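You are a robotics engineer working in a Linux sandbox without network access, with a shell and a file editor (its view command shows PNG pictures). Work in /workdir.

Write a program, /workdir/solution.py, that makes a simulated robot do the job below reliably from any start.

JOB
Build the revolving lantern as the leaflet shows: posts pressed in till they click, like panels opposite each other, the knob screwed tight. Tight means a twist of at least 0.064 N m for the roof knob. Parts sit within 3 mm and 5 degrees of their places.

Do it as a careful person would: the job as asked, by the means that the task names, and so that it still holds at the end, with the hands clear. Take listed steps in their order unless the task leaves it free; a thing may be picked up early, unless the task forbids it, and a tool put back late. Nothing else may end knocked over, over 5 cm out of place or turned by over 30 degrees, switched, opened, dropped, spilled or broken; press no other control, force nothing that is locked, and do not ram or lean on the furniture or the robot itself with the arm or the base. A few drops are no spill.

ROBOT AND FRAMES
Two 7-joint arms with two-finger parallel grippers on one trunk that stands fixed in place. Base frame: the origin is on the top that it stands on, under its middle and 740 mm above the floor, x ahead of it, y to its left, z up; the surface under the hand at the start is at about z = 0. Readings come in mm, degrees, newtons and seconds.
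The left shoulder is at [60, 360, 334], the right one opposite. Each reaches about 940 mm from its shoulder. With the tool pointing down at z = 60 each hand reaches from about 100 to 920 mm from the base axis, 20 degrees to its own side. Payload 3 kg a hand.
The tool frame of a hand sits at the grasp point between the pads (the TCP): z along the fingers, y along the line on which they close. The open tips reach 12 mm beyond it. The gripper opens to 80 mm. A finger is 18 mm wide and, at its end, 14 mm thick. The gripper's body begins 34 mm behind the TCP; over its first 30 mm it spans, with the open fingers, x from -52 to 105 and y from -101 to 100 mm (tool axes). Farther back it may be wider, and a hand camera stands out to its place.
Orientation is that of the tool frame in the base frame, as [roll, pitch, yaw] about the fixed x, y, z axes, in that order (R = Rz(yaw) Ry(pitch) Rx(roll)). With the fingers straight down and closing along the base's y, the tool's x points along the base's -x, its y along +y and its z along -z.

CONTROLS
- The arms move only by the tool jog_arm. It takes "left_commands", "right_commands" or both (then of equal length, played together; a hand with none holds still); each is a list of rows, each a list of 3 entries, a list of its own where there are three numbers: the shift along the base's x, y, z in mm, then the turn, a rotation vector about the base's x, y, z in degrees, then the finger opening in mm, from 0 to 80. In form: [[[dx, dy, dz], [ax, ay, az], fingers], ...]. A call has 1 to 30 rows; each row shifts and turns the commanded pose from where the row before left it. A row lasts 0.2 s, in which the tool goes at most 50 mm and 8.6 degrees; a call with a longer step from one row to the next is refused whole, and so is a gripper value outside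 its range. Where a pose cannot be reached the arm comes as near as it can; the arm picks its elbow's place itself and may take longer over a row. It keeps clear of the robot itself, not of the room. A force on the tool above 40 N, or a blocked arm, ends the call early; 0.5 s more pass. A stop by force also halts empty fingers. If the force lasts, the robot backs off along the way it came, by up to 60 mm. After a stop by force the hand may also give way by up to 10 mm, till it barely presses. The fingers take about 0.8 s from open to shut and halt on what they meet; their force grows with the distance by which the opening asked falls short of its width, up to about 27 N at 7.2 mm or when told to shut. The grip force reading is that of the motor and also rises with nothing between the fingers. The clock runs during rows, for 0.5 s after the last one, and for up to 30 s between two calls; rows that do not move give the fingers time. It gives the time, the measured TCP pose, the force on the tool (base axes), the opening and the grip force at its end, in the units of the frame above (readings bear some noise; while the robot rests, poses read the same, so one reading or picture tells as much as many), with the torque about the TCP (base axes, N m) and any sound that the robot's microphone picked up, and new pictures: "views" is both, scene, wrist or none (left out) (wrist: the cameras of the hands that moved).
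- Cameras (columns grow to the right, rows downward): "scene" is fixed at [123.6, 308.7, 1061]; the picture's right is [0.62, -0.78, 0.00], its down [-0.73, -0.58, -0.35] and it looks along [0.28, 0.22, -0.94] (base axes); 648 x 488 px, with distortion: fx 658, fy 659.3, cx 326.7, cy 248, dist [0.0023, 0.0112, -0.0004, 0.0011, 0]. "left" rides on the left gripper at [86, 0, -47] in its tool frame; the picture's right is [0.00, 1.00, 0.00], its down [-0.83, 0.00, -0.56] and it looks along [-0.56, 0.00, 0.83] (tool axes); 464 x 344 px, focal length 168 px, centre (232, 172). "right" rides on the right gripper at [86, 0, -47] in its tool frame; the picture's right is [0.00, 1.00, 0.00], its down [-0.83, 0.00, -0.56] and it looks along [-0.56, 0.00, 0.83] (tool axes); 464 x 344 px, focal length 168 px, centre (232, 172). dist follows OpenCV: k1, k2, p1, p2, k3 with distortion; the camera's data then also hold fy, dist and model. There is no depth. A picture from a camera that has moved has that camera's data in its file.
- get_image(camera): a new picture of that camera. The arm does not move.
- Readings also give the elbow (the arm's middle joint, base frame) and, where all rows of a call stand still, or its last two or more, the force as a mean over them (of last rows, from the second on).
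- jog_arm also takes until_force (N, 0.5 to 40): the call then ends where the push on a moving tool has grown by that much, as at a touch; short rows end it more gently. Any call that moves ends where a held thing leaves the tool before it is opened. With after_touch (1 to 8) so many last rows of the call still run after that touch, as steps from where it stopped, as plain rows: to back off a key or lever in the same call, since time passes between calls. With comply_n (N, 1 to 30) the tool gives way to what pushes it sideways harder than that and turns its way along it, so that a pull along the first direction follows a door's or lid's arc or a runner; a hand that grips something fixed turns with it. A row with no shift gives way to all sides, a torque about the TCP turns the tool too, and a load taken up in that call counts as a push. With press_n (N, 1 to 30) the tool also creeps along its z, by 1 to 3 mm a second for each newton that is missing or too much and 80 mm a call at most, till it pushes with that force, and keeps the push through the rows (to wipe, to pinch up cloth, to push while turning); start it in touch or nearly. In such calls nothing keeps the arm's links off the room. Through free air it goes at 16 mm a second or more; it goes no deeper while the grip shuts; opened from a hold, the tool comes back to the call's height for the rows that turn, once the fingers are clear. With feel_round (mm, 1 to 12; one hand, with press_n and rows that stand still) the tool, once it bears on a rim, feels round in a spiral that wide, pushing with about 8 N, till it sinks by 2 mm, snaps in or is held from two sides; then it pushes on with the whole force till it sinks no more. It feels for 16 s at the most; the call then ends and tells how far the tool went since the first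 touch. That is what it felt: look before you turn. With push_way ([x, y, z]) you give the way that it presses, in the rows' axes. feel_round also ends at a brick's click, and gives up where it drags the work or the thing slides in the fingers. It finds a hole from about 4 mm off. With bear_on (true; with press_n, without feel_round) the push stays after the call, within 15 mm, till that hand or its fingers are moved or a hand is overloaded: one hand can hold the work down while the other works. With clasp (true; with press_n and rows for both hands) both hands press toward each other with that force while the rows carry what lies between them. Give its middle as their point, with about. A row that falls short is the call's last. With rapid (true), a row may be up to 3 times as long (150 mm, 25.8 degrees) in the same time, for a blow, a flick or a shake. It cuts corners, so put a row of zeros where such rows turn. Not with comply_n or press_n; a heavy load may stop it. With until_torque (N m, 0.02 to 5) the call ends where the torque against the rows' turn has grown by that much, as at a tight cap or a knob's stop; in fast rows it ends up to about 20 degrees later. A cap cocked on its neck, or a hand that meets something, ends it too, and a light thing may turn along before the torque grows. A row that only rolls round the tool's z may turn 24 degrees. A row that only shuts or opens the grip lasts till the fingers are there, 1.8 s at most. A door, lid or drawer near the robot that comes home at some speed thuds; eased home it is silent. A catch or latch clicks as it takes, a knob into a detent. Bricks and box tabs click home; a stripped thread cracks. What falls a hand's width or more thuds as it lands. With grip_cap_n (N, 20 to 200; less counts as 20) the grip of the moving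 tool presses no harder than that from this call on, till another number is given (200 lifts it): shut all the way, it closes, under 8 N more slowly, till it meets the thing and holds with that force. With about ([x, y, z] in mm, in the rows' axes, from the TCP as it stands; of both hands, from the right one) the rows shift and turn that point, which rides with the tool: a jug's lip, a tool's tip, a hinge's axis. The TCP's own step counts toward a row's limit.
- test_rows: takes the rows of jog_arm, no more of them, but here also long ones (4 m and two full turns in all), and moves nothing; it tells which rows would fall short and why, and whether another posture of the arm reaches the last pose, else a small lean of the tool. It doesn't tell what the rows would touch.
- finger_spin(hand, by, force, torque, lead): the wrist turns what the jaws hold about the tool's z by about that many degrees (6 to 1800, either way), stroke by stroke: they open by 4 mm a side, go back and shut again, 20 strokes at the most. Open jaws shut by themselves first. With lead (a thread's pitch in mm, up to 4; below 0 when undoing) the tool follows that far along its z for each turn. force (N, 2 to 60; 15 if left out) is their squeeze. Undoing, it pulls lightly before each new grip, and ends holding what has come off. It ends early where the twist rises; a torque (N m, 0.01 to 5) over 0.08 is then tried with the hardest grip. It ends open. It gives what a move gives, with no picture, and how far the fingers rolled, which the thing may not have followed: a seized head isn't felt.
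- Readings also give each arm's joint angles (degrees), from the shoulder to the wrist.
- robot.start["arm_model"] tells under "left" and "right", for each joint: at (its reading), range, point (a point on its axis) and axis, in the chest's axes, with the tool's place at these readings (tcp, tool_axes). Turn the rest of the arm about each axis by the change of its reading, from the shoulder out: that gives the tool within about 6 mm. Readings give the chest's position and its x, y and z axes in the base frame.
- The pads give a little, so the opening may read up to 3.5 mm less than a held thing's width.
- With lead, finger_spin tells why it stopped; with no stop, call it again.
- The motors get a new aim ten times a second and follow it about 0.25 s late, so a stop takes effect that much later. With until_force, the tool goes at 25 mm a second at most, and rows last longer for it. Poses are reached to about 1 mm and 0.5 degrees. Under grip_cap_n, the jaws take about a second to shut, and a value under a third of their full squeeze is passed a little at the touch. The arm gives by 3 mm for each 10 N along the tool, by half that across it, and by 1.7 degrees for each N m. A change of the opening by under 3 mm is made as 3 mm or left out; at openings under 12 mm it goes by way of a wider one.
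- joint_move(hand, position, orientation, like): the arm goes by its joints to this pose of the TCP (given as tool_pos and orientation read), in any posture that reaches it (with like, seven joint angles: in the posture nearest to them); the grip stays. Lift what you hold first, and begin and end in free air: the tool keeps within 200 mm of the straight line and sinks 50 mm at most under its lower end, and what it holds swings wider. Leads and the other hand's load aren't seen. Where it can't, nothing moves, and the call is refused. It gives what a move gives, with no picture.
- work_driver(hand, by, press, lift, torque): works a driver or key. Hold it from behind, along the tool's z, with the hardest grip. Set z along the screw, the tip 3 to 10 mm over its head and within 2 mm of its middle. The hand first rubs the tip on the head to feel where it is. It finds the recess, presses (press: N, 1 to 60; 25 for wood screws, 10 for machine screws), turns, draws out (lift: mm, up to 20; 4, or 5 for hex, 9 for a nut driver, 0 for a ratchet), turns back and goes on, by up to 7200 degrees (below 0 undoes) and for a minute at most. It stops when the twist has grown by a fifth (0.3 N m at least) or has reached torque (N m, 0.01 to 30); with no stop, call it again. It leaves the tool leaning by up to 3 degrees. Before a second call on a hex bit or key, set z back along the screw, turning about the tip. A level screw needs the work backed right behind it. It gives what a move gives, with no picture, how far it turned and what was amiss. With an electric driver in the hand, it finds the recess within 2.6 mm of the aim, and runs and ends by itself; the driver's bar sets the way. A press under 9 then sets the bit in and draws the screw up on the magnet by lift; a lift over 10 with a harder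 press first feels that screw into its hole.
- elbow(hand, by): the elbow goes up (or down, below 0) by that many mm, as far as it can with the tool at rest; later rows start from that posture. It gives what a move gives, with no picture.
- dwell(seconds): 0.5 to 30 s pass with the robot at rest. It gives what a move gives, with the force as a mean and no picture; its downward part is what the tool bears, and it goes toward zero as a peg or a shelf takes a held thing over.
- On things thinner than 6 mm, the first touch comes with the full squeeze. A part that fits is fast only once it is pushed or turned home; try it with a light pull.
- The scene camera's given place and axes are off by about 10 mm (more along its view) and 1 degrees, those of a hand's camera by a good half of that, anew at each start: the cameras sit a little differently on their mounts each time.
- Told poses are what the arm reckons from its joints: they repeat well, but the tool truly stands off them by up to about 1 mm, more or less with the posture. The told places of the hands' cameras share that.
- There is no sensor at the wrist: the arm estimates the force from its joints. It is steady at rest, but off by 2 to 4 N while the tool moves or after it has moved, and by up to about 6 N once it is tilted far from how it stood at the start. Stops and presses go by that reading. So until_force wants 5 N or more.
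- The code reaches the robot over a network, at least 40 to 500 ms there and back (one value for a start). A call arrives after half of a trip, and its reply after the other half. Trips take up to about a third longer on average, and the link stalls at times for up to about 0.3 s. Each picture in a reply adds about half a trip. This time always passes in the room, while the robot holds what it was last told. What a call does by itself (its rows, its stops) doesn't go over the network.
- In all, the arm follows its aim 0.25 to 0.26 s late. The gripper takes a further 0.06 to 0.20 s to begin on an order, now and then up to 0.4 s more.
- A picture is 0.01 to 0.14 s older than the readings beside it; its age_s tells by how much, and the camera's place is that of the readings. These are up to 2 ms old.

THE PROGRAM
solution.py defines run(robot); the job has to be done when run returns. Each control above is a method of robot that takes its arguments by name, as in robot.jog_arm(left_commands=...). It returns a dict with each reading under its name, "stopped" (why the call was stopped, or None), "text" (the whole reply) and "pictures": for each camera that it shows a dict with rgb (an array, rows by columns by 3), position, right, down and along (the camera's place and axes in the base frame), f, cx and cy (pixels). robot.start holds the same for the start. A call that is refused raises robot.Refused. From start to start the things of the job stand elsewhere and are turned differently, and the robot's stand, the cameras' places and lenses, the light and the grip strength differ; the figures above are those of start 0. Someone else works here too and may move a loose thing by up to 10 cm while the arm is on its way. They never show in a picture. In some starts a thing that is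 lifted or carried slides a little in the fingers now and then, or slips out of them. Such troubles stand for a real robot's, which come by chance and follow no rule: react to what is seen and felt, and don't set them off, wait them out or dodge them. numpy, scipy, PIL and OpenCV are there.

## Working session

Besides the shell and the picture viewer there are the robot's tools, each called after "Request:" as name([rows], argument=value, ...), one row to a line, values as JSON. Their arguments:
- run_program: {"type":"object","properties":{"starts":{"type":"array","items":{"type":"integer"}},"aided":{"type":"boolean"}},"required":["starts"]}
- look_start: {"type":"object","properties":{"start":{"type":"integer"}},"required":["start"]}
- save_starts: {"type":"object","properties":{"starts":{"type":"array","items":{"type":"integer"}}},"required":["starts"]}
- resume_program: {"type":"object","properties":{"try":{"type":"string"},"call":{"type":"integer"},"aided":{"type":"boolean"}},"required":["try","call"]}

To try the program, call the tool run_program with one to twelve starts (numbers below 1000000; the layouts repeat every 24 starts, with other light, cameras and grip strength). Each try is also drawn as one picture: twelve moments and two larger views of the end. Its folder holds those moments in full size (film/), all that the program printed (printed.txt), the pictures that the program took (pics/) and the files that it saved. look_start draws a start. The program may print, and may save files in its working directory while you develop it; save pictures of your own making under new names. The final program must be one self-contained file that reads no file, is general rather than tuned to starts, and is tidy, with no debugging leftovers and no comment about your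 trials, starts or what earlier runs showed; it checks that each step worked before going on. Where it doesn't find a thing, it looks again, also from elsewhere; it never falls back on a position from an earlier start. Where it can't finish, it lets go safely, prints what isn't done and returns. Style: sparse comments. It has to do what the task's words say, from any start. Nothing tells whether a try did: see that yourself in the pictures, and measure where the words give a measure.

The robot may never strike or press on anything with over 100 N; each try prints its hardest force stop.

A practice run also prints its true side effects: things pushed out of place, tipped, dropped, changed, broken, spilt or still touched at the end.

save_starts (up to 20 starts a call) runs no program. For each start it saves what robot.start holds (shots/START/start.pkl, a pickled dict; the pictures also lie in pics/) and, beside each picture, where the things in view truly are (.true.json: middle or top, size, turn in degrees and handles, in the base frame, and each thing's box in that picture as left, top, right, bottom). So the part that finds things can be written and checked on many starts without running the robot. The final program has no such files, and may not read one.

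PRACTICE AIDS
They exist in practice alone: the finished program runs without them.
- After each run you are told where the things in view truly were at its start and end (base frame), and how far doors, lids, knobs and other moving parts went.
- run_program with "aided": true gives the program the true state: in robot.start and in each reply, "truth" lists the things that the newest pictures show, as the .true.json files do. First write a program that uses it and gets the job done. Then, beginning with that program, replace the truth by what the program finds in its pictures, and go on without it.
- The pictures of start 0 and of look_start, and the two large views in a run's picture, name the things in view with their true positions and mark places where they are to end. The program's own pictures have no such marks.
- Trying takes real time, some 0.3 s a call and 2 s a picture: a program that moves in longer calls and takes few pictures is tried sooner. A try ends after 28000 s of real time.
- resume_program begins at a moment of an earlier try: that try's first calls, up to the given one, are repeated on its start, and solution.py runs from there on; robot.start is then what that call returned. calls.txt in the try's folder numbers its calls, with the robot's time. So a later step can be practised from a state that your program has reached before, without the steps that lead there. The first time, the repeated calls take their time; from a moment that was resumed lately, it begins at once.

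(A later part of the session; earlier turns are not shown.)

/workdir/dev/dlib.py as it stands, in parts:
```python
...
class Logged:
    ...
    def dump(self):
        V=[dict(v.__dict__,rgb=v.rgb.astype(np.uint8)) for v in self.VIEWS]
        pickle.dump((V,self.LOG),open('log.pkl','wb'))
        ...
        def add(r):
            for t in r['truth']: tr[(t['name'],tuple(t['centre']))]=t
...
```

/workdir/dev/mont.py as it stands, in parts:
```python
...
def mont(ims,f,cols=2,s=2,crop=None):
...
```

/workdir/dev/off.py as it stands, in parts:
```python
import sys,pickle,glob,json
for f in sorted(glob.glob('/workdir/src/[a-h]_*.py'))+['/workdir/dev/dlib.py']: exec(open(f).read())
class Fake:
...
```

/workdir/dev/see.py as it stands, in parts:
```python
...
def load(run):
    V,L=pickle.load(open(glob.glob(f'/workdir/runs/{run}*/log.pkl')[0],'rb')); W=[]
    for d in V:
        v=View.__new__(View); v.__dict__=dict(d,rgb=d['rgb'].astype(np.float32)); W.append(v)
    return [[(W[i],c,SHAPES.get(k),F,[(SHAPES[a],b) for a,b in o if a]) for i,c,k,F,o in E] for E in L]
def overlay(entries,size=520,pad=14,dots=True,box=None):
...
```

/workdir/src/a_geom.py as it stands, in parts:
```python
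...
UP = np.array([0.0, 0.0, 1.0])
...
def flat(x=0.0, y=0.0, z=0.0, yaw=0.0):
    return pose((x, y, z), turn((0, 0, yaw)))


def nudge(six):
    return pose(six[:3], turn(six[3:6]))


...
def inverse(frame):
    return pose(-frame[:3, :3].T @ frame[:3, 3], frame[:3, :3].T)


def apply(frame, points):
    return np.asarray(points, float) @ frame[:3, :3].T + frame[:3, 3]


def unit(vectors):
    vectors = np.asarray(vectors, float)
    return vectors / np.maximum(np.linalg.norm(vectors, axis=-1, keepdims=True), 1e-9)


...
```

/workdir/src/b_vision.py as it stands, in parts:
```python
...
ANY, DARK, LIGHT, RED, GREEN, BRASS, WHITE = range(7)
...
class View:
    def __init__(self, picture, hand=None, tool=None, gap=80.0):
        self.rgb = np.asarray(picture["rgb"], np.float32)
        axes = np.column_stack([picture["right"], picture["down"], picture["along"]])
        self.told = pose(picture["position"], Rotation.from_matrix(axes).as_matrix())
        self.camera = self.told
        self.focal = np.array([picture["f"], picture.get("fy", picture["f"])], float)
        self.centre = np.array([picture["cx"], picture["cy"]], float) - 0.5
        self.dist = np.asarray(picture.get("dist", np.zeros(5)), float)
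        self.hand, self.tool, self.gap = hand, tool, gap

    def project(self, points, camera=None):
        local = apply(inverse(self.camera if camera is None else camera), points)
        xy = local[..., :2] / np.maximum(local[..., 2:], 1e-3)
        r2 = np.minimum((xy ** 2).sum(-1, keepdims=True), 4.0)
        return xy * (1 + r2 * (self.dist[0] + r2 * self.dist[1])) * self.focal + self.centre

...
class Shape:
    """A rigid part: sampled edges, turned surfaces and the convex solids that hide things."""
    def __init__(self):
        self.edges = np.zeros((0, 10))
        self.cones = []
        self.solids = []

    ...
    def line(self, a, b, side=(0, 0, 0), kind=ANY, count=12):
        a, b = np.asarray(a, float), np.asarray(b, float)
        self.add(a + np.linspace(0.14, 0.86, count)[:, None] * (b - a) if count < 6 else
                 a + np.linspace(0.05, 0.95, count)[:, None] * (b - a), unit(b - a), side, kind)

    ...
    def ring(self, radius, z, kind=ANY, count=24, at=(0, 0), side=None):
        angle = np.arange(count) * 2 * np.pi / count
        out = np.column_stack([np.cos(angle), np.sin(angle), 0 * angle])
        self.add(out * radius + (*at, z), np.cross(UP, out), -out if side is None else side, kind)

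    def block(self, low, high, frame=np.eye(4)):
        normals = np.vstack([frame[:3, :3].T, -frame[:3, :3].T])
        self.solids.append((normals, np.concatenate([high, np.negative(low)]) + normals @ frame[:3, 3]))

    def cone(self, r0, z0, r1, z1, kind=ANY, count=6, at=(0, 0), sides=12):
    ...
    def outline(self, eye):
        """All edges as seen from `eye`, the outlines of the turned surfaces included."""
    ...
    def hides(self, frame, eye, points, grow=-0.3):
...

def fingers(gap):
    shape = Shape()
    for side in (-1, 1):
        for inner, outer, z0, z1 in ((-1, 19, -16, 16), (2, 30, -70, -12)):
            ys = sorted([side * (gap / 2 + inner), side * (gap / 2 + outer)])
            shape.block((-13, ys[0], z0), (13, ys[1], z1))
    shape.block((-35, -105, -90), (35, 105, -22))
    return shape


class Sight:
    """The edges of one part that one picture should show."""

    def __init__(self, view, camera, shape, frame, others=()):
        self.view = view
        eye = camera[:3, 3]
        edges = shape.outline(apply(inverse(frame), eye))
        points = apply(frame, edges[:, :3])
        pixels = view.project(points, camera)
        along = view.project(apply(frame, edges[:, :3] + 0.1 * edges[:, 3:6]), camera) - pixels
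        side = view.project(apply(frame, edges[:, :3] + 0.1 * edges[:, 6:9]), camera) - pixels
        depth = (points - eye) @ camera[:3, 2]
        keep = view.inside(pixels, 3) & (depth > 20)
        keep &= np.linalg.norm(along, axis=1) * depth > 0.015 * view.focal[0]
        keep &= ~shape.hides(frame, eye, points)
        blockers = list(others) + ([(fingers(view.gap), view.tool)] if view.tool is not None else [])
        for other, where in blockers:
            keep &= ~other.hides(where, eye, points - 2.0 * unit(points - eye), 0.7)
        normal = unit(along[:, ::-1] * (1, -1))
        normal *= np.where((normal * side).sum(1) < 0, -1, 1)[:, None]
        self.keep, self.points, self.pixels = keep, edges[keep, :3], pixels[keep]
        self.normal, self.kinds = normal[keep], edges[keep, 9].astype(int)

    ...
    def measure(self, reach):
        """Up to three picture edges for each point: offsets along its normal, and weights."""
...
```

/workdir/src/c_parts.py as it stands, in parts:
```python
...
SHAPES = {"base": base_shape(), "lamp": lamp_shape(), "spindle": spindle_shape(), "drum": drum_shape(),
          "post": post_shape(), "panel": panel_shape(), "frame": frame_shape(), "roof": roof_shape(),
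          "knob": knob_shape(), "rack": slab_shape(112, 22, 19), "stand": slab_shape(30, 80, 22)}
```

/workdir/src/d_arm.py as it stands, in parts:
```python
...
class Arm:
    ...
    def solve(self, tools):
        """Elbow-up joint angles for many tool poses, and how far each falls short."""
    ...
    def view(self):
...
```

View /workdir/tmp/a.png

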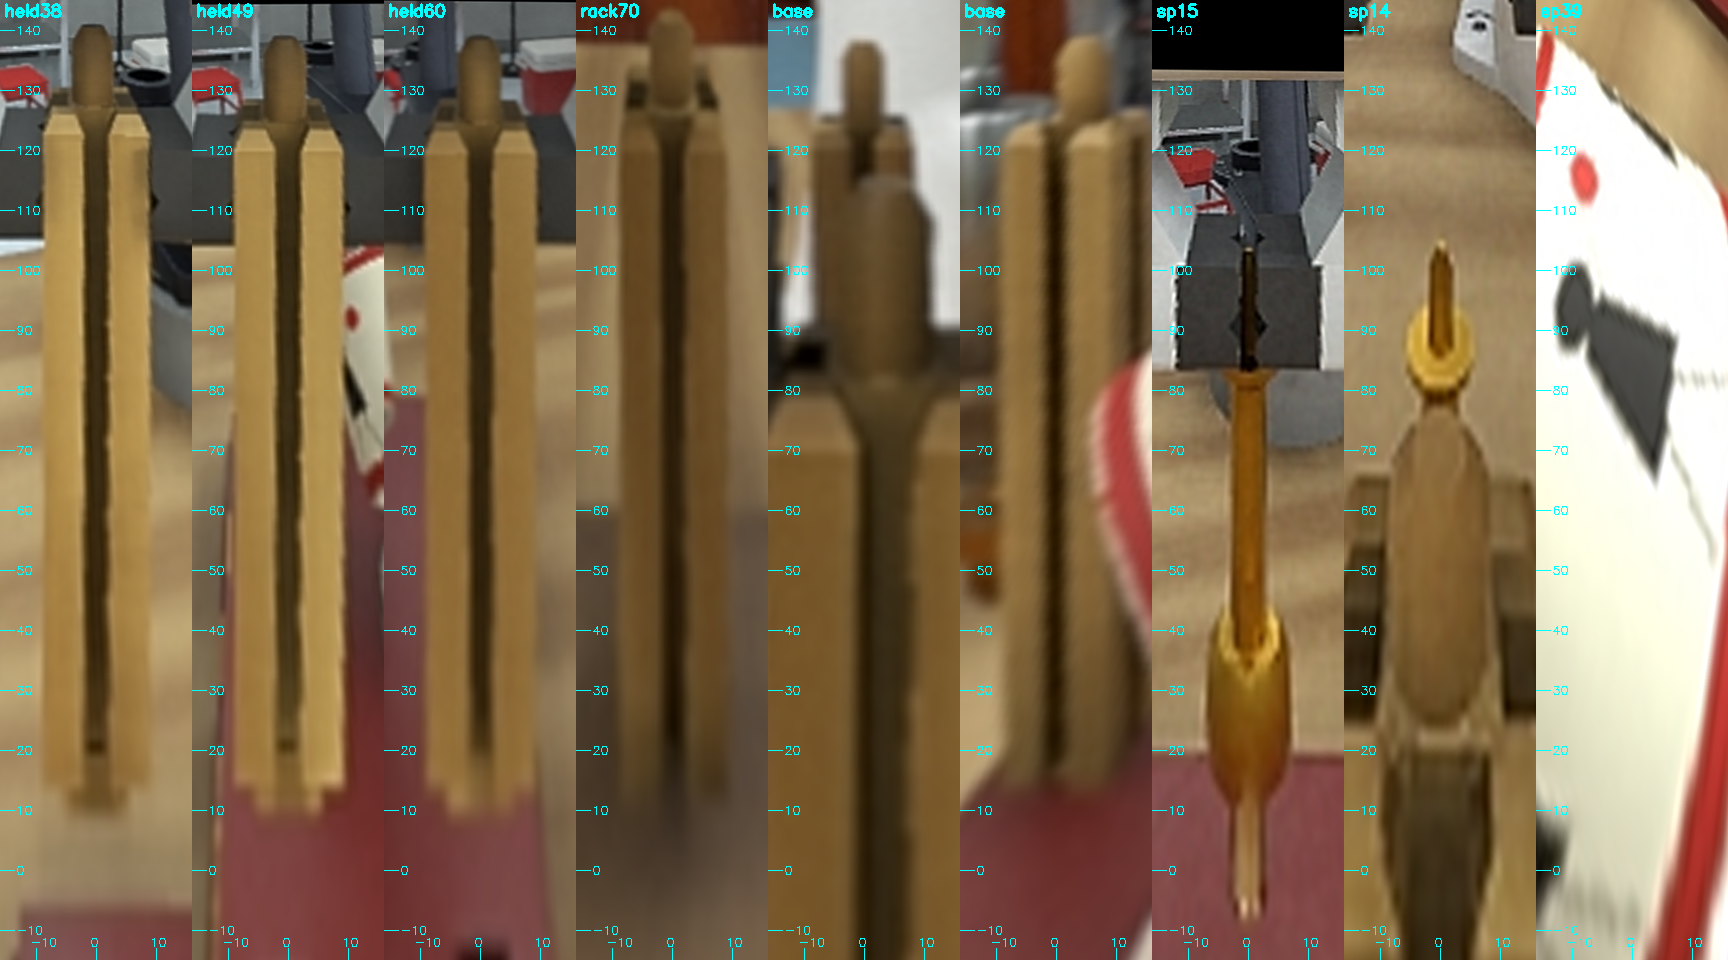

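View /workdir/tmp/b.png

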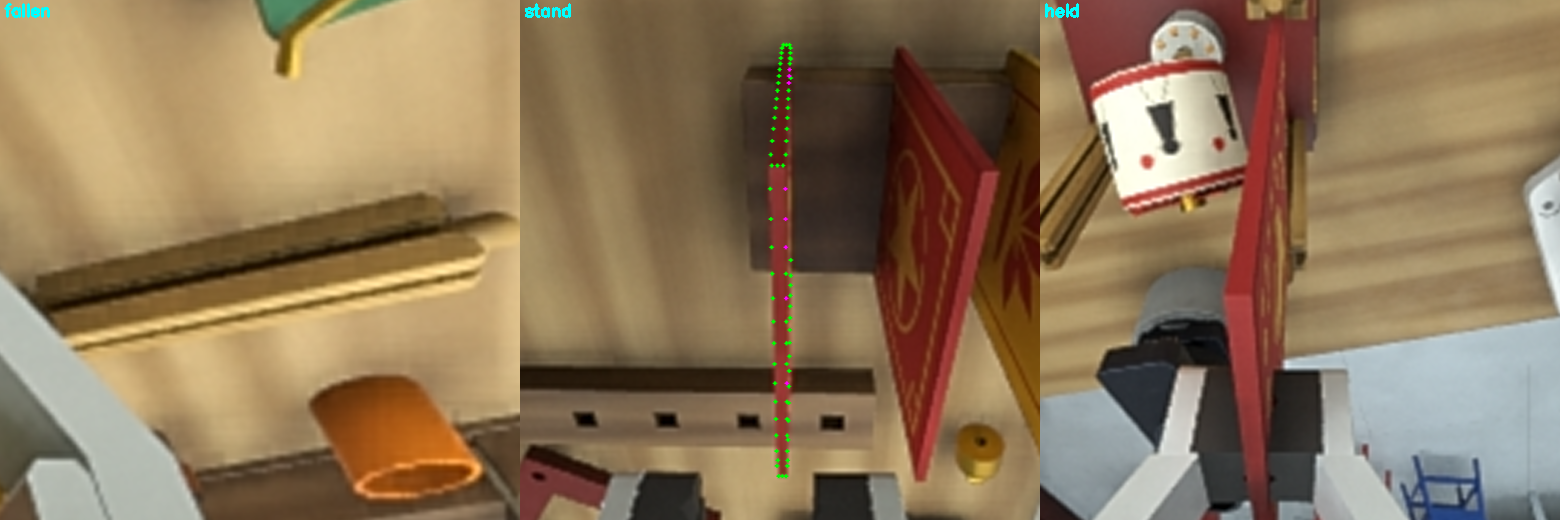

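```bash
cd /workdir; python3 - <<'E'
s=open('src/b_vision.py').read()
a=s.index('def fingers(gap):'); b=s.index('class Sight:')
s=s[:a]+'''def fingers(gap):
    shape = Shape()
    for side in (-1, 1):
        for inner, outer, z0, z1 in ((1, 14, -6, 9.5), (8, 22, -16, -6), (10, 27, -70, -16)):
            ys = sorted([side * (gap / 2 + inner), side * (gap / 2 + outer)])
            shape.block((-9, ys[0], z0), (9, ys[1], z1))
    shape.block((-30, -105, -90), (30, 105, -36))
    return shape


def pads(gap):
    """The edges of the open fingers' ends."""
    shape = Shape()
    for side in (-1, 1):
        y = side * (gap / 2 + 9.1)
        shape.line((9, y, -5), (9, y, 9), (0, side, 0), LIGHT, 12)
        shape.line((9, y - side * 8, 9.45), (9, y - side, 9.45), (0, 0, -1), DARK, 8)
    return shape


'''+s[b:]
s=s.replace('''        blockers = list(others) + ([(fingers(view.gap), view.tool)] if view.tool is not None else [])
        for other, where in blockers:
            keep &= ~other.hides(where, eye, points - 2.0 * unit(points - eye), 0.7)
''','''        for other, where in others:
            keep &= ~other.hides(where, eye, points - 2.0 * unit(points - eye), 0.7)
        if shape.solids:
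            keep &= ~view.fingers.hides(view.tool, eye, points - 2.0 * unit(points - eye), 0.6)
''')
s=s.replace('''        self.hand, self.tool, self.gap = hand, tool, gap
''','''        self.hand, self.tool, self.gap, self.fingers = hand, tool, gap, fingers(gap)
''').replace('def __init__(self, picture, hand=None, tool=None, gap=80.0):','def __init__(self, picture, hand, tool, gap):')
open('src/b_vision.py','w').write(s)
s=open('dev/see.py').read()
s=s.replace("rgb=d['rgb'].astype(np.float32)); W","rgb=d['rgb'].astype(np.float32),fingers=fingers(d['gap'])); W")
s+='''
def bundle(make,d0,groups,sp=(1.5,1.5,1.5,1,1,1),sd=1.5,reaches=(4,3,2,2,2),fixed=()):
    """groups: list of (F,[(view,cam,others)])"""
    names=[k for k in d0 if k not in fixed]; n=len(names); x=np.zeros(n+6*len(groups)); prior=np.array([sd]*n+list(sp)*len(groups))
    shape=lambda x: make(**dict(d0,**{k:d0[k]+x[i] for i,k in enumerate(names)}))
    for reach in reaches:
        sh0=shape(x); alt=[shape(x+0.01*np.eye(len(x))[i]) for i in range(n)]; J=[];O=[];W=[];E=[]
        for g,(F0,vs) in enumerate(groups):
            p=x[n+6*g:n+6*g+6]; F=F0@nudge(p)
            for v,c,o in vs:
                S=Sight(v,c,sh0,F,o); E.append((v,c,sh0,F,o))
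                if not len(S.points): continue
                S.measure(reach); j=np.zeros((len(S.points),len(x))); eye=apply(inverse(F),c[:3,3])
                f=lambda G,P:((v.project(apply(G,P),c)-S.pixels)*S.normal).sum(1)/0.01
                for i in range(n): j[:,i]=f(F,alt[i].outline(eye)[S.keep,:3])
                for i in range(6): j[:,n+6*g+i]=f(F0@nudge(p+0.01*np.eye(6)[i]),S.points)
                J.append(j);O.append(S.offsets);W.append(S.weights)
        J,O,W=np.vstack(J),np.vstack(O),np.vstack(W); ch=np.zeros(len(x))
        for w in np.geomspace(reach*.6,reach*.25,5):
            m=O-(J@ch)[:,None]; vo=W*np.exp(-.5*(m/w)**2); pk=vo.argmax(1)[:,None]; wt=np.take_along_axis(vo,pk,1)[:,0]/.36
            N=J.T@(J*wt[:,None])+np.diag(prior**-2.); ch=np.linalg.solve(N,J.T@(wt*np.take_along_axis(O,pk,1)[:,0])-x/prior**2)
        x=x+ch
    sg=np.sqrt(np.diag(np.linalg.inv(N)))
    print('share %.2f'%((np.abs(m)<.9)&(W>.15)).any(1).mean(),' '.join(f'{k}={d0[k]+x[i]:.2f}({sg[i]:.2f})' for i,k in enumerate(names)),'mean pose',x[n:].reshape(-1,6).mean(0))
    return E
def gather(runs,kind,least=0.7,far=230):
    G=[]; seen=set()
    for r in runs:
        for E in load(r):
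            for v,c,sh,F,o in E:
                key=(id(v),tuple((F[:3,3]/20).round()))
                if sh is SHAPES[kind] and key not in seen and np.linalg.norm(c[:3,3]-F[:3,3])<far:
                    S=Sight(v,c,sh,F,o)
                    if len(S.points)<20: continue
                    S.measure(2)
                    if ((np.abs(S.offsets)<0.9)&(S.weights>0.15)).any(1).mean()>least: G.append((F,[(v,c,o)])); seen.add(key)
        globals().setdefault('KEEP',[]).append(G)
    return G
'''
open('dev/see.py','w').write(s)
s=open('dev/dlib.py').read()
s=s.replace("rgb=v.rgb.astype(np.uint8))","rgb=v.rgb.astype(np.uint8),fingers=None)")
open('dev/dlib.py','w').write(s)
E
cat > tmp/fp.py <<'E'
__name__='m'; exec(open('/workdir/dev/see.py').read())
def post(S=13,C=119,T=122,ins=1.4,h=9,g=2.2,g2=3.6,fl=4.7,t=5.3,tf=4.6,tz=2,pr=4,pz=133,tr=2.3,top=137):
    shape = Shape()
    for k in range(4):
        frame = flat(yaw=90 * k); x, y = frame[:3, 0], frame[:3, 1]
        for sign in (-1, 1):
            e = h * x + g * sign * y; c=h*x+h*sign*y
            shape.line(e + (S+8) * UP, e + C * UP, -sign * y, DARK, 12)
            shape.line(e + S * UP, c + S * UP, count=3)
            shape.line(e + C * UP, c + C * UP, count=3)
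            shape.line((h-ins) * x + g2 * sign * y + T * UP, (h-ins) * (x + sign * y) + T * UP, count=3)
            shape.line(e+C*UP,(h-ins) * x + g2 * sign * y + T * UP,count=2)
        shape.line(h*(x+y)+C*UP,(h-ins)*(x+y)+T*UP,count=2)
        shape.line(h * (x + y) + S * UP, h * (x + y) + C * UP, count=12)
        shape.line(tf * (x - y), tf * (x + y), count=4)
        shape.line(t * (x + y) + tz * UP, t * (x + y) + S * UP, count=3)
    shape.block((-h, -h, S), (h, h, C)); shape.block((ins-h, ins-h, C), (h-ins, h-ins, T)); shape.block((-tf, -tf, 0), (tf, tf, S))
    shape.cone(pr, T, pr, pz, ANY, 4); shape.cone(pr, pz, tr, top, ANY, 2); shape.ring(tr, top, ANY, 10)
    return shape
G=gather(['010'],'post',0.72); print(len(G))
d=dict(S=13,C=119,T=122,ins=1.4,h=9,g=2.2,g2=3.6,t=5.3,tf=4.6,pr=4,pz=133,tr=2.3,top=137)
E=bundle(post,d,G,fixed=('S','top'),reaches=(4,3,2,2,2,2))
mont([(str(i),overlay([E[i]],430,6)) for i in np.linspace(0,len(E)-1,8).astype(int)],'/workdir/tmp/a.png',4,1)
def spin(r0=3,z0=1.5,r1=7,a=21,b=36,r2=5.2,c=42,r3=3,d=85,e=88,r4=5.5,r5=2,f=99,r6=.6):
    shape = Shape()
    for A in ((r0,z0,r0,a,5),(r1,a,r1,b,5),(r1,b,r2,c,2),(r3,c,r3,d,14),(r4,d,r4,e,0),(r5,e,r5,f,4),(r5,f,r6,104,2)): shape.cone(*A[:4],ANY,A[4])
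    shape.ring(r4,e,ANY,12); shape.ring(r2,c,ANY,10); shape.ring(r1,a,ANY,12); shape.ring(r0-.6,0,ANY,8); shape.ring(r6,104,ANY,6)
    return shape
G=gather(['010','011'],'spindle',0.7); print(len(G))
E=bundle(spin,dict(r0=3,r1=7,a=21,b=36,r2=5.2,c=42,r3=3,e=88,r4=5.5,r5=2,f=99,r6=.6),G,sp=(1,1,.5,1,1,1))
def lamp(r=18,h=22,rt=17.8,rb=18,hole=4.9):
    shape = Shape(); shape.cone(r, 0, r, h, WHITE, 6); shape.ring(rt, h, LIGHT, 32); shape.ring(rb, 0, WHITE, 24); shape.ring(hole, h, DARK, 16); return shape
G=gather(['010','011'],'lamp',0.7); print(len(G))
E2=bundle(lamp,dict(r=18,h=22,rt=17.8,rb=18,hole=4.9),G,sp=(1,1,.5,.2,.2,1))
mont([(str(i),overlay([E[i]],430,6)) for i in np.linspace(0,len(E)-1,4).astype(int)]+[(str(i),overlay([E2[i]],430,6)) for i in np.linspace(0,len(E2)-1,4).astype(int)],'/workdir/tmp/b.png',4,1)
E
python3 tmp/fp.py
```

```text
23
share 0.85 C=119.75(0.07) T=122.93(0.05) ins=1.31(0.03) h=9.14(0.03) g=2.04(0.02) g2=3.67(0.07) t=5.74(0.15) tf=4.52(0.16) pr=4.18(0.03) pz=133.72(0.15) tr=2.23(0.04) mean pose [-0.04  0.56 -0.32  0.15 -0.08 -0.12]
6
share 0.93 r0=2.99(0.16) r1=6.80(0.07) a=23.68(0.49) b=36.02(0.83) r2=5.01(0.09) c=41.12(0.34) r3=2.87(0.04) e=88.31(0.22) r4=5.35(0.14) r5=2.03(0.12) f=99.20(0.71) r6=0.24(0.08) mean pose [ 0.08  0.02 -0.01 -0.16 -0.09 -0.  ]
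21
share 0.93 r=18.05(0.06) h=21.43(0.26) rt=18.05(0.05) rb=18.29(0.09) hole=5.23(0.04) mean pose [-0.28  0.24  0.01 -0.01 -0.02 -0.  ]
```

View /workdir/tmp/a.png

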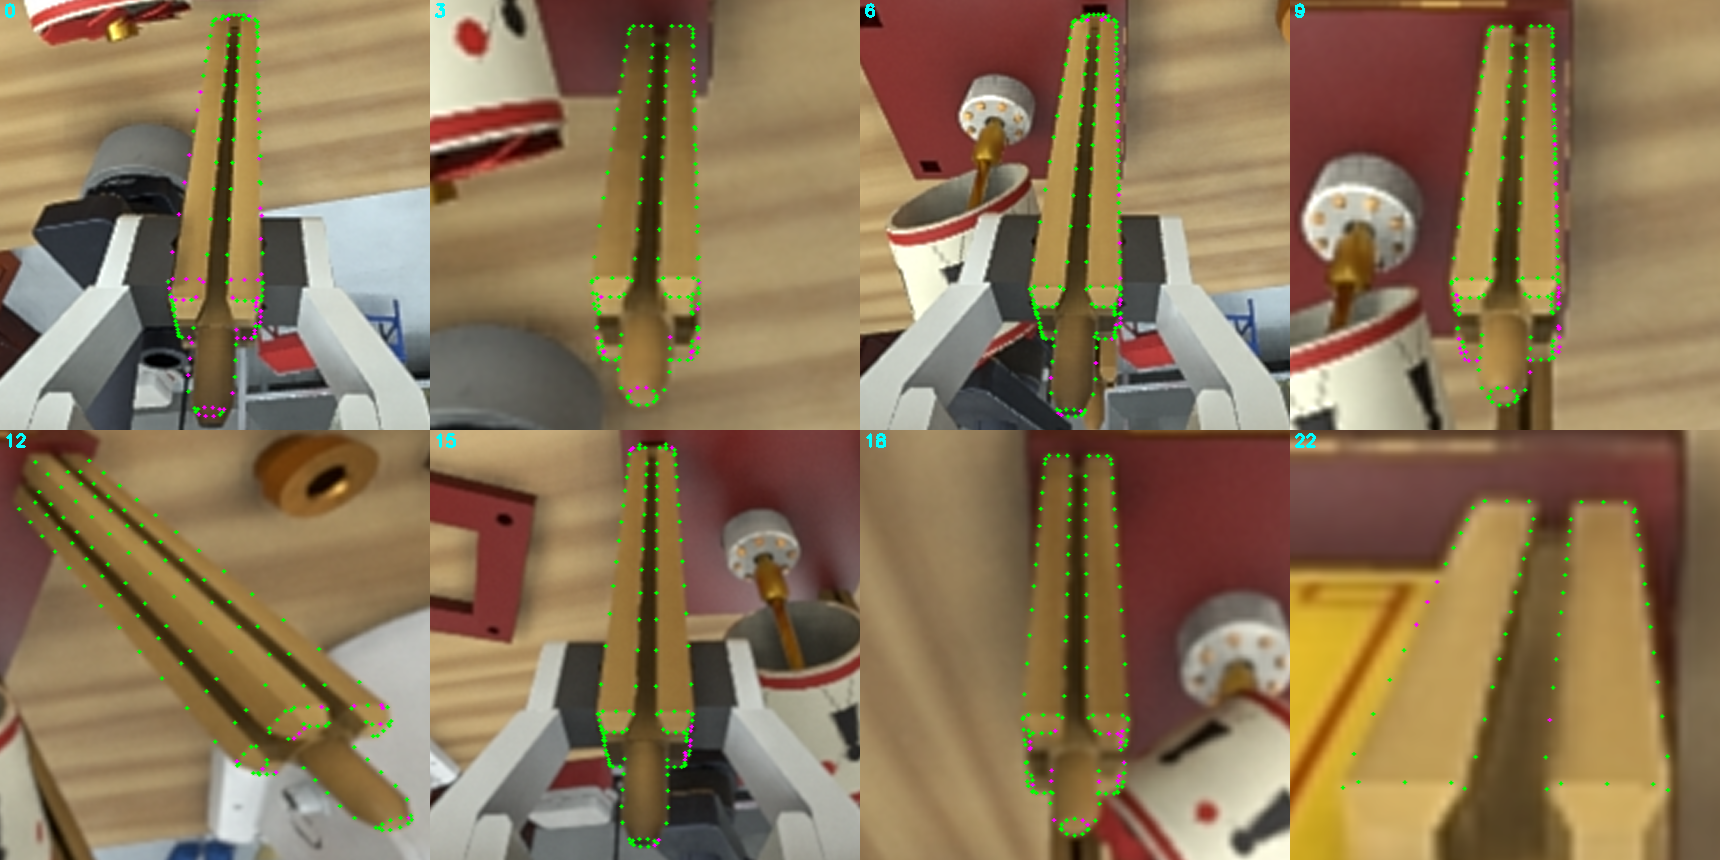

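View /workdir/tmp/b.png

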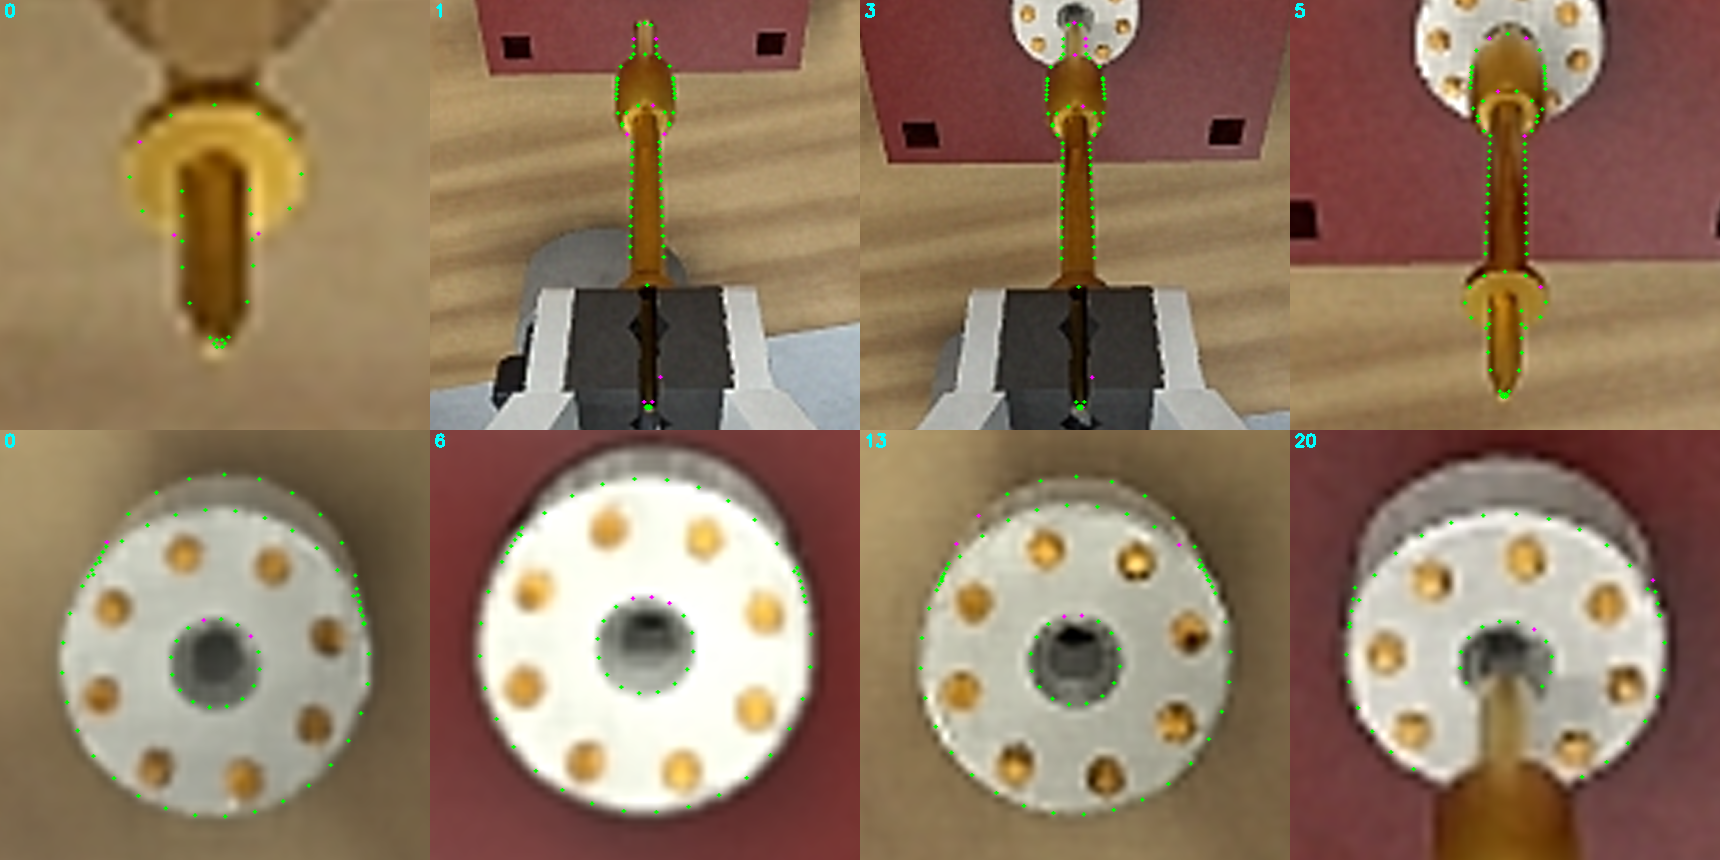

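```bash
cd /workdir; ls; ls src dev tmp runs; wc -l src/*.py dev/*.py
```

```text
dev
pics
runs
shots
solution.py
src
start0
tmp
dev:
dlib.py
e1.py
e2.py
e3.py
e4.py
e5.py
e6.py
e7.py
e8.py
mont.py
off.py
see.py
tlib.py
vis.py
xlib.py
ylib.py

runs:
003_start0
004_start1
005_start1
006_start14
006_start2
006_start6
007_start2
008_start3
009_start3
010_start17
011_start41

src:
a_geom.py
b_vision.py
c_parts.py
d_arm.py
e_space.py
g_handle.py

tmp:
a.png
b.png
c.png
cal.py
fp.py
k.py
lay.py
lay2.py
leaf.png
m0.png
m1.png
m2.png
m3.png
o1
o2
p1.py
z.py
   74 src/a_geom.py
  216 src/b_vision.py
  136 src/c_parts.py
  172 src/d_arm.py
   76 src/e_space.py
  217 src/g_handle.py
   58 dev/dlib.py
   35 dev/e1.py
   31 dev/e2.py
   24 dev/e3.py
   38 dev/e4.py
   48 dev/e5.py
   29 dev/e6.py
   22 dev/e7.py
   36 dev/e8.py
   23 dev/mont.py
   13 dev/off.py
   75 dev/see.py
   14 dev/tlib.py
   80 dev/vis.py
   59 dev/xlib.py
   20 dev/ylib.py
 1496 total
```

```bash
cd /workdir; cat src/a_geom.py src/b_vision.py
```

```text
"""Builds the revolving lantern with two arms, guided by the hand cameras and by touch."""
import itertools

import cv2
import numpy as np
from scipy.spatial.transform import Rotation

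UP = np.array([0.0, 0.0, 1.0])
HANDS = ("left", "right")


# ---------------------------------------------------------------- geometry

def turn(vector):
    return Rotation.from_rotvec(np.radians(np.asarray(vector, float))).as_matrix()


def turn_of(matrix):
    return np.degrees(Rotation.from_matrix(matrix[:3, :3]).as_rotvec())


def pose(position=(0, 0, 0), rotation=None):
    result = np.eye(4)
    result[:3, 3] = position
    if rotation is not None:
        result[:3, :3] = rotation
    return result


def flat(x=0.0, y=0.0, z=0.0, yaw=0.0):
    return pose((x, y, z), turn((0, 0, yaw)))


def nudge(six):
    return pose(six[:3], turn(six[3:6]))


def moved(frame, shift):
    return pose(frame[:3, 3] + shift, frame[:3, :3])


def inverse(frame):
    return pose(-frame[:3, :3].T @ frame[:3, 3], frame[:3, :3].T)


def apply(frame, points):
    return np.asarray(points, float) @ frame[:3, :3].T + frame[:3, 3]


def unit(vectors):
    vectors = np.asarray(vectors, float)
    return vectors / np.maximum(np.linalg.norm(vectors, axis=-1, keepdims=True), 1e-9)


def wrap(angle, period=360.0):
    return (angle + period / 2) % period - period / 2


def yaw_of(frame):
    return np.degrees(np.arctan2(frame[1, 0], frame[0, 0]))


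def lean_of(frame):
    return np.degrees(np.arccos(np.clip(frame[2, 2], -1, 1)))


def downward(yaw, tilt=0.0):
    """Tool axes with the hand camera facing `yaw` and the fingers tipped that way by `tilt`."""
    return turn((0, 0, yaw)) @ turn((0, -tilt, 0)) @ np.diag([-1.0, 1.0, -1.0])


def apart(a, b):
    return np.linalg.norm(a[:3, 3] - b[:3, 3])


# ---------------------------------------------------------------- pictures and edge fitting

# How the log colour changes across an edge, towards its marked side.
ANY, DARK, LIGHT, RED, GREEN, BRASS, WHITE = range(7)
CONTRASTS = np.array([(0, 0, 0), (-0.33, -0.33, -0.33), (0.33, 0.33, 0.33), (1, -1, 0),
                      (-1, 1, 0), (0.5, 0.5, -1), (-1, 0, 1)])


class View:
    def __init__(self, picture, hand, tool, gap):
        self.rgb = np.asarray(picture["rgb"], np.float32)
        axes = np.column_stack([picture["right"], picture["down"], picture["along"]])
        self.told = pose(picture["position"], Rotation.from_matrix(axes).as_matrix())
        self.camera = self.told
        self.focal = np.array([picture["f"], picture.get("fy", picture["f"])], float)
        self.centre = np.array([picture["cx"], picture["cy"]], float) - 0.5
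        self.dist = np.asarray(picture.get("dist", np.zeros(5)), float)
        self.hand, self.tool, self.gap, self.fingers = hand, tool, gap, fingers(gap)

    def project(self, points, camera=None):
        local = apply(inverse(self.camera if camera is None else camera), points)
        xy = local[..., :2] / np.maximum(local[..., 2:], 1e-3)
        r2 = np.minimum((xy ** 2).sum(-1, keepdims=True), 4.0)
        return xy * (1 + r2 * (self.dist[0] + r2 * self.dist[1])) * self.focal + self.centre

    def inside(self, pixels, margin=2.0):
        size = np.array(self.rgb.shape[1::-1]) - 1
        return ((pixels >= margin) & (pixels <= size - margin)).all(-1)

    def sample(self, pixels, image=None):
        grid = np.clip(pixels, -10, 2000).astype(np.float32)
        image = self.rgb if image is None else image
        return cv2.remap(image, grid, None, cv2.INTER_LINEAR, borderMode=cv2.BORDER_REPLICATE)


class Shape:
    """A rigid part: sampled edges, turned surfaces and the convex solids that hide things."""

    def __init__(self):
        self.edges = np.zeros((0, 10))
        self.cones = []
        self.solids = []

    def add(self, points, along, side, kind):
        rows = [np.broadcast_to(part, points.shape) for part in (points, along, side)]
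        self.edges = np.vstack([self.edges, np.column_stack(rows + [np.full(len(points), kind)])])

    def line(self, a, b, side=(0, 0, 0), kind=ANY, count=12):
        a, b = np.asarray(a, float), np.asarray(b, float)
        self.add(a + np.linspace(0.14, 0.86, count)[:, None] * (b - a) if count < 6 else
                 a + np.linspace(0.05, 0.95, count)[:, None] * (b - a), unit(b - a), side, kind)

    def square(self, half, z, kind=ANY, count=16, at=(0, 0), inward=True):
        for k in range(4):
            frame = flat(*at, z, 90 * k)
            a, b = apply(frame, [(half, -half, 0), (half, half, 0)])
            self.line(a, b, frame[:3, 0] * (-1 if inward else 1), kind, count)

    def ring(self, radius, z, kind=ANY, count=24, at=(0, 0), side=None):
        angle = np.arange(count) * 2 * np.pi / count
        out = np.column_stack([np.cos(angle), np.sin(angle), 0 * angle])
        self.add(out * radius + (*at, z), np.cross(UP, out), -out if side is None else side, kind)

    def block(self, low, high, frame=np.eye(4)):
        normals = np.vstack([frame[:3, :3].T, -frame[:3, :3].T])
        self.solids.append((normals, np.concatenate([high, np.negative(low)]) + normals @ frame[:3, 3]))

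    def cone(self, r0, z0, r1, z1, kind=ANY, count=6, at=(0, 0), sides=12):
        angle = np.arange(sides) * 2 * np.pi / sides
        slope = (r1 - r0) / (z1 - z0)
        normals = np.column_stack([np.cos(angle), np.sin(angle), np.full(sides, -slope)])
        shrink = np.cos(np.pi / sides) if sides > 4 else 1.0
        offsets = (r0 - slope * z0) - (1 - shrink) * max(r0, r1) + normals[:, :2] @ at
        scale = np.hypot(1, slope)
        self.solids.append((np.vstack([normals / scale, UP, -UP]), np.append(offsets / scale, [z1, -z0])))
        if count:
            self.cones.append((r0, z0, r1, z1, kind, count, np.array([*at, 0.0])))

    def outline(self, eye):
        """All edges as seen from `eye`, the outlines of the turned surfaces included."""
        rows = [self.edges]
        for r0, z0, r1, z1, kind, count, at in self.cones:
            d = eye - at
            cosine = (r0 + (r1 - r0) * (d[2] - z0) / (z1 - z0)) / max(np.hypot(d[0], d[1]), 1e-6)
            for sign in (-1, 1):
                angle = np.arctan2(d[1], d[0]) + sign * np.arccos(np.clip(cosine, -1, 1))
                out = np.array([np.cos(angle), np.sin(angle), 0.0])
                a, b = at + out * r0 + UP * z0, at + out * r1 + UP * z1
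                block = np.zeros((count, 10))
                block[:, :3] = a + np.linspace(0.15, 0.85, count)[:, None] * (b - a)
                block[:, 3:6] = unit(b - a) if abs(cosine) < 0.95 else 0.0
                block[:, 6:9], block[:, 9] = -out, kind
                rows.append(block)
        return np.vstack(rows)

    def hides(self, frame, eye, points, grow=-0.3):
        back = inverse(frame)
        eye, points = apply(back, eye), apply(back, points)
        hidden = np.zeros(len(points), bool)
        for normals, offsets in self.solids:
            room = offsets + grow - normals @ eye
            rate = (points - eye) @ normals.T
            cross = room / np.where(np.abs(rate) < 1e-9, 1e-9, rate)
            enter = np.where(rate < 0, cross, 0).max(1)
            leave = np.where(rate >= 0, cross, 1).min(1)
            hidden |= np.maximum(enter, 0) < np.minimum(leave, 1)
        return hidden


def fingers(gap):
    shape = Shape()
    for side in (-1, 1):
        for inner, outer, z0, z1 in ((1, 14, -6, 9.5), (8, 22, -16, -6), (10, 27, -70, -16)):
            ys = sorted([side * (gap / 2 + inner), side * (gap / 2 + outer)])
            shape.block((-9, ys[0], z0), (9, ys[1], z1))
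    shape.block((-30, -105, -90), (30, 105, -36))
    return shape


def pads(gap):
    """The edges of the open fingers' ends."""
    shape = Shape()
    for side in (-1, 1):
        y = side * (gap / 2 + 9.1)
        shape.line((9, y, -5), (9, y, 9), (0, side, 0), LIGHT, 12)
        shape.line((9, y - side * 8, 9.45), (9, y - side, 9.45), (0, 0, -1), DARK, 8)
    return shape


class Sight:
    """The edges of one part that one picture should show."""

    def __init__(self, view, camera, shape, frame, others=()):
        self.view = view
        eye = camera[:3, 3]
        edges = shape.outline(apply(inverse(frame), eye))
        points = apply(frame, edges[:, :3])
        pixels = view.project(points, camera)
        along = view.project(apply(frame, edges[:, :3] + 0.1 * edges[:, 3:6]), camera) - pixels
        side = view.project(apply(frame, edges[:, :3] + 0.1 * edges[:, 6:9]), camera) - pixels
        depth = (points - eye) @ camera[:3, 2]
        keep = view.inside(pixels, 3) & (depth > 20)
        keep &= np.linalg.norm(along, axis=1) * depth > 0.015 * view.focal[0]
        keep &= ~shape.hides(frame, eye, points)
        for other, where in others:
            keep &= ~other.hides(where, eye, points - 2.0 * unit(points - eye), 0.7)
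        if shape.solids:
            keep &= ~view.fingers.hides(view.tool, eye, points - 2.0 * unit(points - eye), 0.6)
        normal = unit(along[:, ::-1] * (1, -1))
        normal *= np.where((normal * side).sum(1) < 0, -1, 1)[:, None]
        self.keep, self.points, self.pixels = keep, edges[keep, :3], pixels[keep]
        self.normal, self.kinds = normal[keep], edges[keep, 9].astype(int)

    def profile(self, reach):
        """Edge strength across each edge point, in half pixels out to `reach`."""
        steps = np.arange(-2 * reach - 4, 2 * reach + 5) * 0.5
        line = self.pixels[:, None] + steps[None, :, None] * self.normal[:, None]
        tangent = self.normal[:, None, ::-1] * (1, -1)
        colours = sum(self.view.sample(line + k * tangent) for k in (-0.8, 0, 0.8)) / 3
        slope = np.linalg.norm(colours[:, 5:-3] + colours[:, 6:-2] - colours[:, 3:-5] - colours[:, 2:-6], axis=2)
        change = np.log(colours[:, 7:-1] + 12) - np.log(colours[:, 1:-7] + 12)
        agree = np.einsum("nkc,nc->nk", change, CONTRASTS[self.kinds])
        gate = np.where(self.kinds[:, None] == ANY, 1.0, np.clip((agree - 0.01) / 0.07, 0, 1))
        gate = gate * self.view.inside(line[:, 4:-4], 1)
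        return slope / 2, gate

    def measure(self, reach):
        """Up to three picture edges for each point: offsets along its normal, and weights."""
        slope, gate = self.profile(reach)
        left, mid, right = slope[:, :-2], slope[:, 1:-1], slope[:, 2:]
        near = cv2.dilate(slope.astype(np.float32), np.ones((1, 7), np.uint8))[:, 1:-1]
        worth = np.where((mid >= left) & (mid > right) & (mid > 0.55 * near), mid * gate[:, 1:-1], 0)
        where = np.arange(mid.shape[1]) + 1 + 0.5 * (left - right) / np.minimum(left - 2 * mid + right, -1e-6)
        best = np.argsort(-worth, axis=1)[:, :3]
        worth = np.take_along_axis(worth, best, 1)
        self.offsets = np.take_along_axis(where, best, 1) * 0.5 - reach
        self.weights = np.clip((worth - 6) / 22, 0, 1) * (worth > 0.3 * worth[:, :1])


def fit(layout, spread, reaches=(6, 4, 2, 2), start=None):
    """Fits the parameters of `layout` to the pictures; gives them, the share of edges met and their doubt."""
    spread = np.asarray(spread, float)
    x = np.zeros(len(spread)) if start is None else np.array(start, float)
    share, doubt = 0.0, spread
    for reach in reaches:
        sights = [Sight(*entry) for entry in layout(x)]
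        if sum(len(s.points) for s in sights) < 8:
            return x, 0.0, spread
        used = [i for i, s in enumerate(sights) if len(s.points)]
        for i in used:
            sights[i].measure(reach)

        def shifts(values):
            entries = layout(values)
            return np.concatenate([
                ((sights[i].view.project(apply(entries[i][3], sights[i].points), entries[i][1])
                  - sights[i].pixels) * sights[i].normal).sum(1) for i in used])

        slopes = np.column_stack([shifts(x + step) / 0.01 for step in np.eye(len(x)) * 0.01])
        offsets = np.vstack([sights[i].offsets for i in used])
        weights = np.vstack([sights[i].weights for i in used])
        change = np.zeros(len(x))
        for width in np.geomspace(reach * 0.6, reach * 0.25, 5):
            miss = offsets - (slopes @ change)[:, None]
            votes = weights * np.exp(-0.5 * (miss / width) ** 2)
            pick = votes.argmax(1)[:, None]
            weight = np.take_along_axis(votes, pick, 1)[:, 0] / 0.6 ** 2
            normal = slopes.T @ (slopes * weight[:, None]) + np.diag(spread ** -2.0)
            target = np.take_along_axis(offsets, pick, 1)[:, 0]
            change = np.linalg.solve(normal, slopes.T @ (weight * target) - x / spread ** 2)
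        x = x + change
        share = float(((np.abs(miss) < 0.9) & (weights > 0.15)).any(1).mean())
        doubt = np.sqrt(np.diag(np.linalg.inv(normal)))
    return x, share, doubt
```

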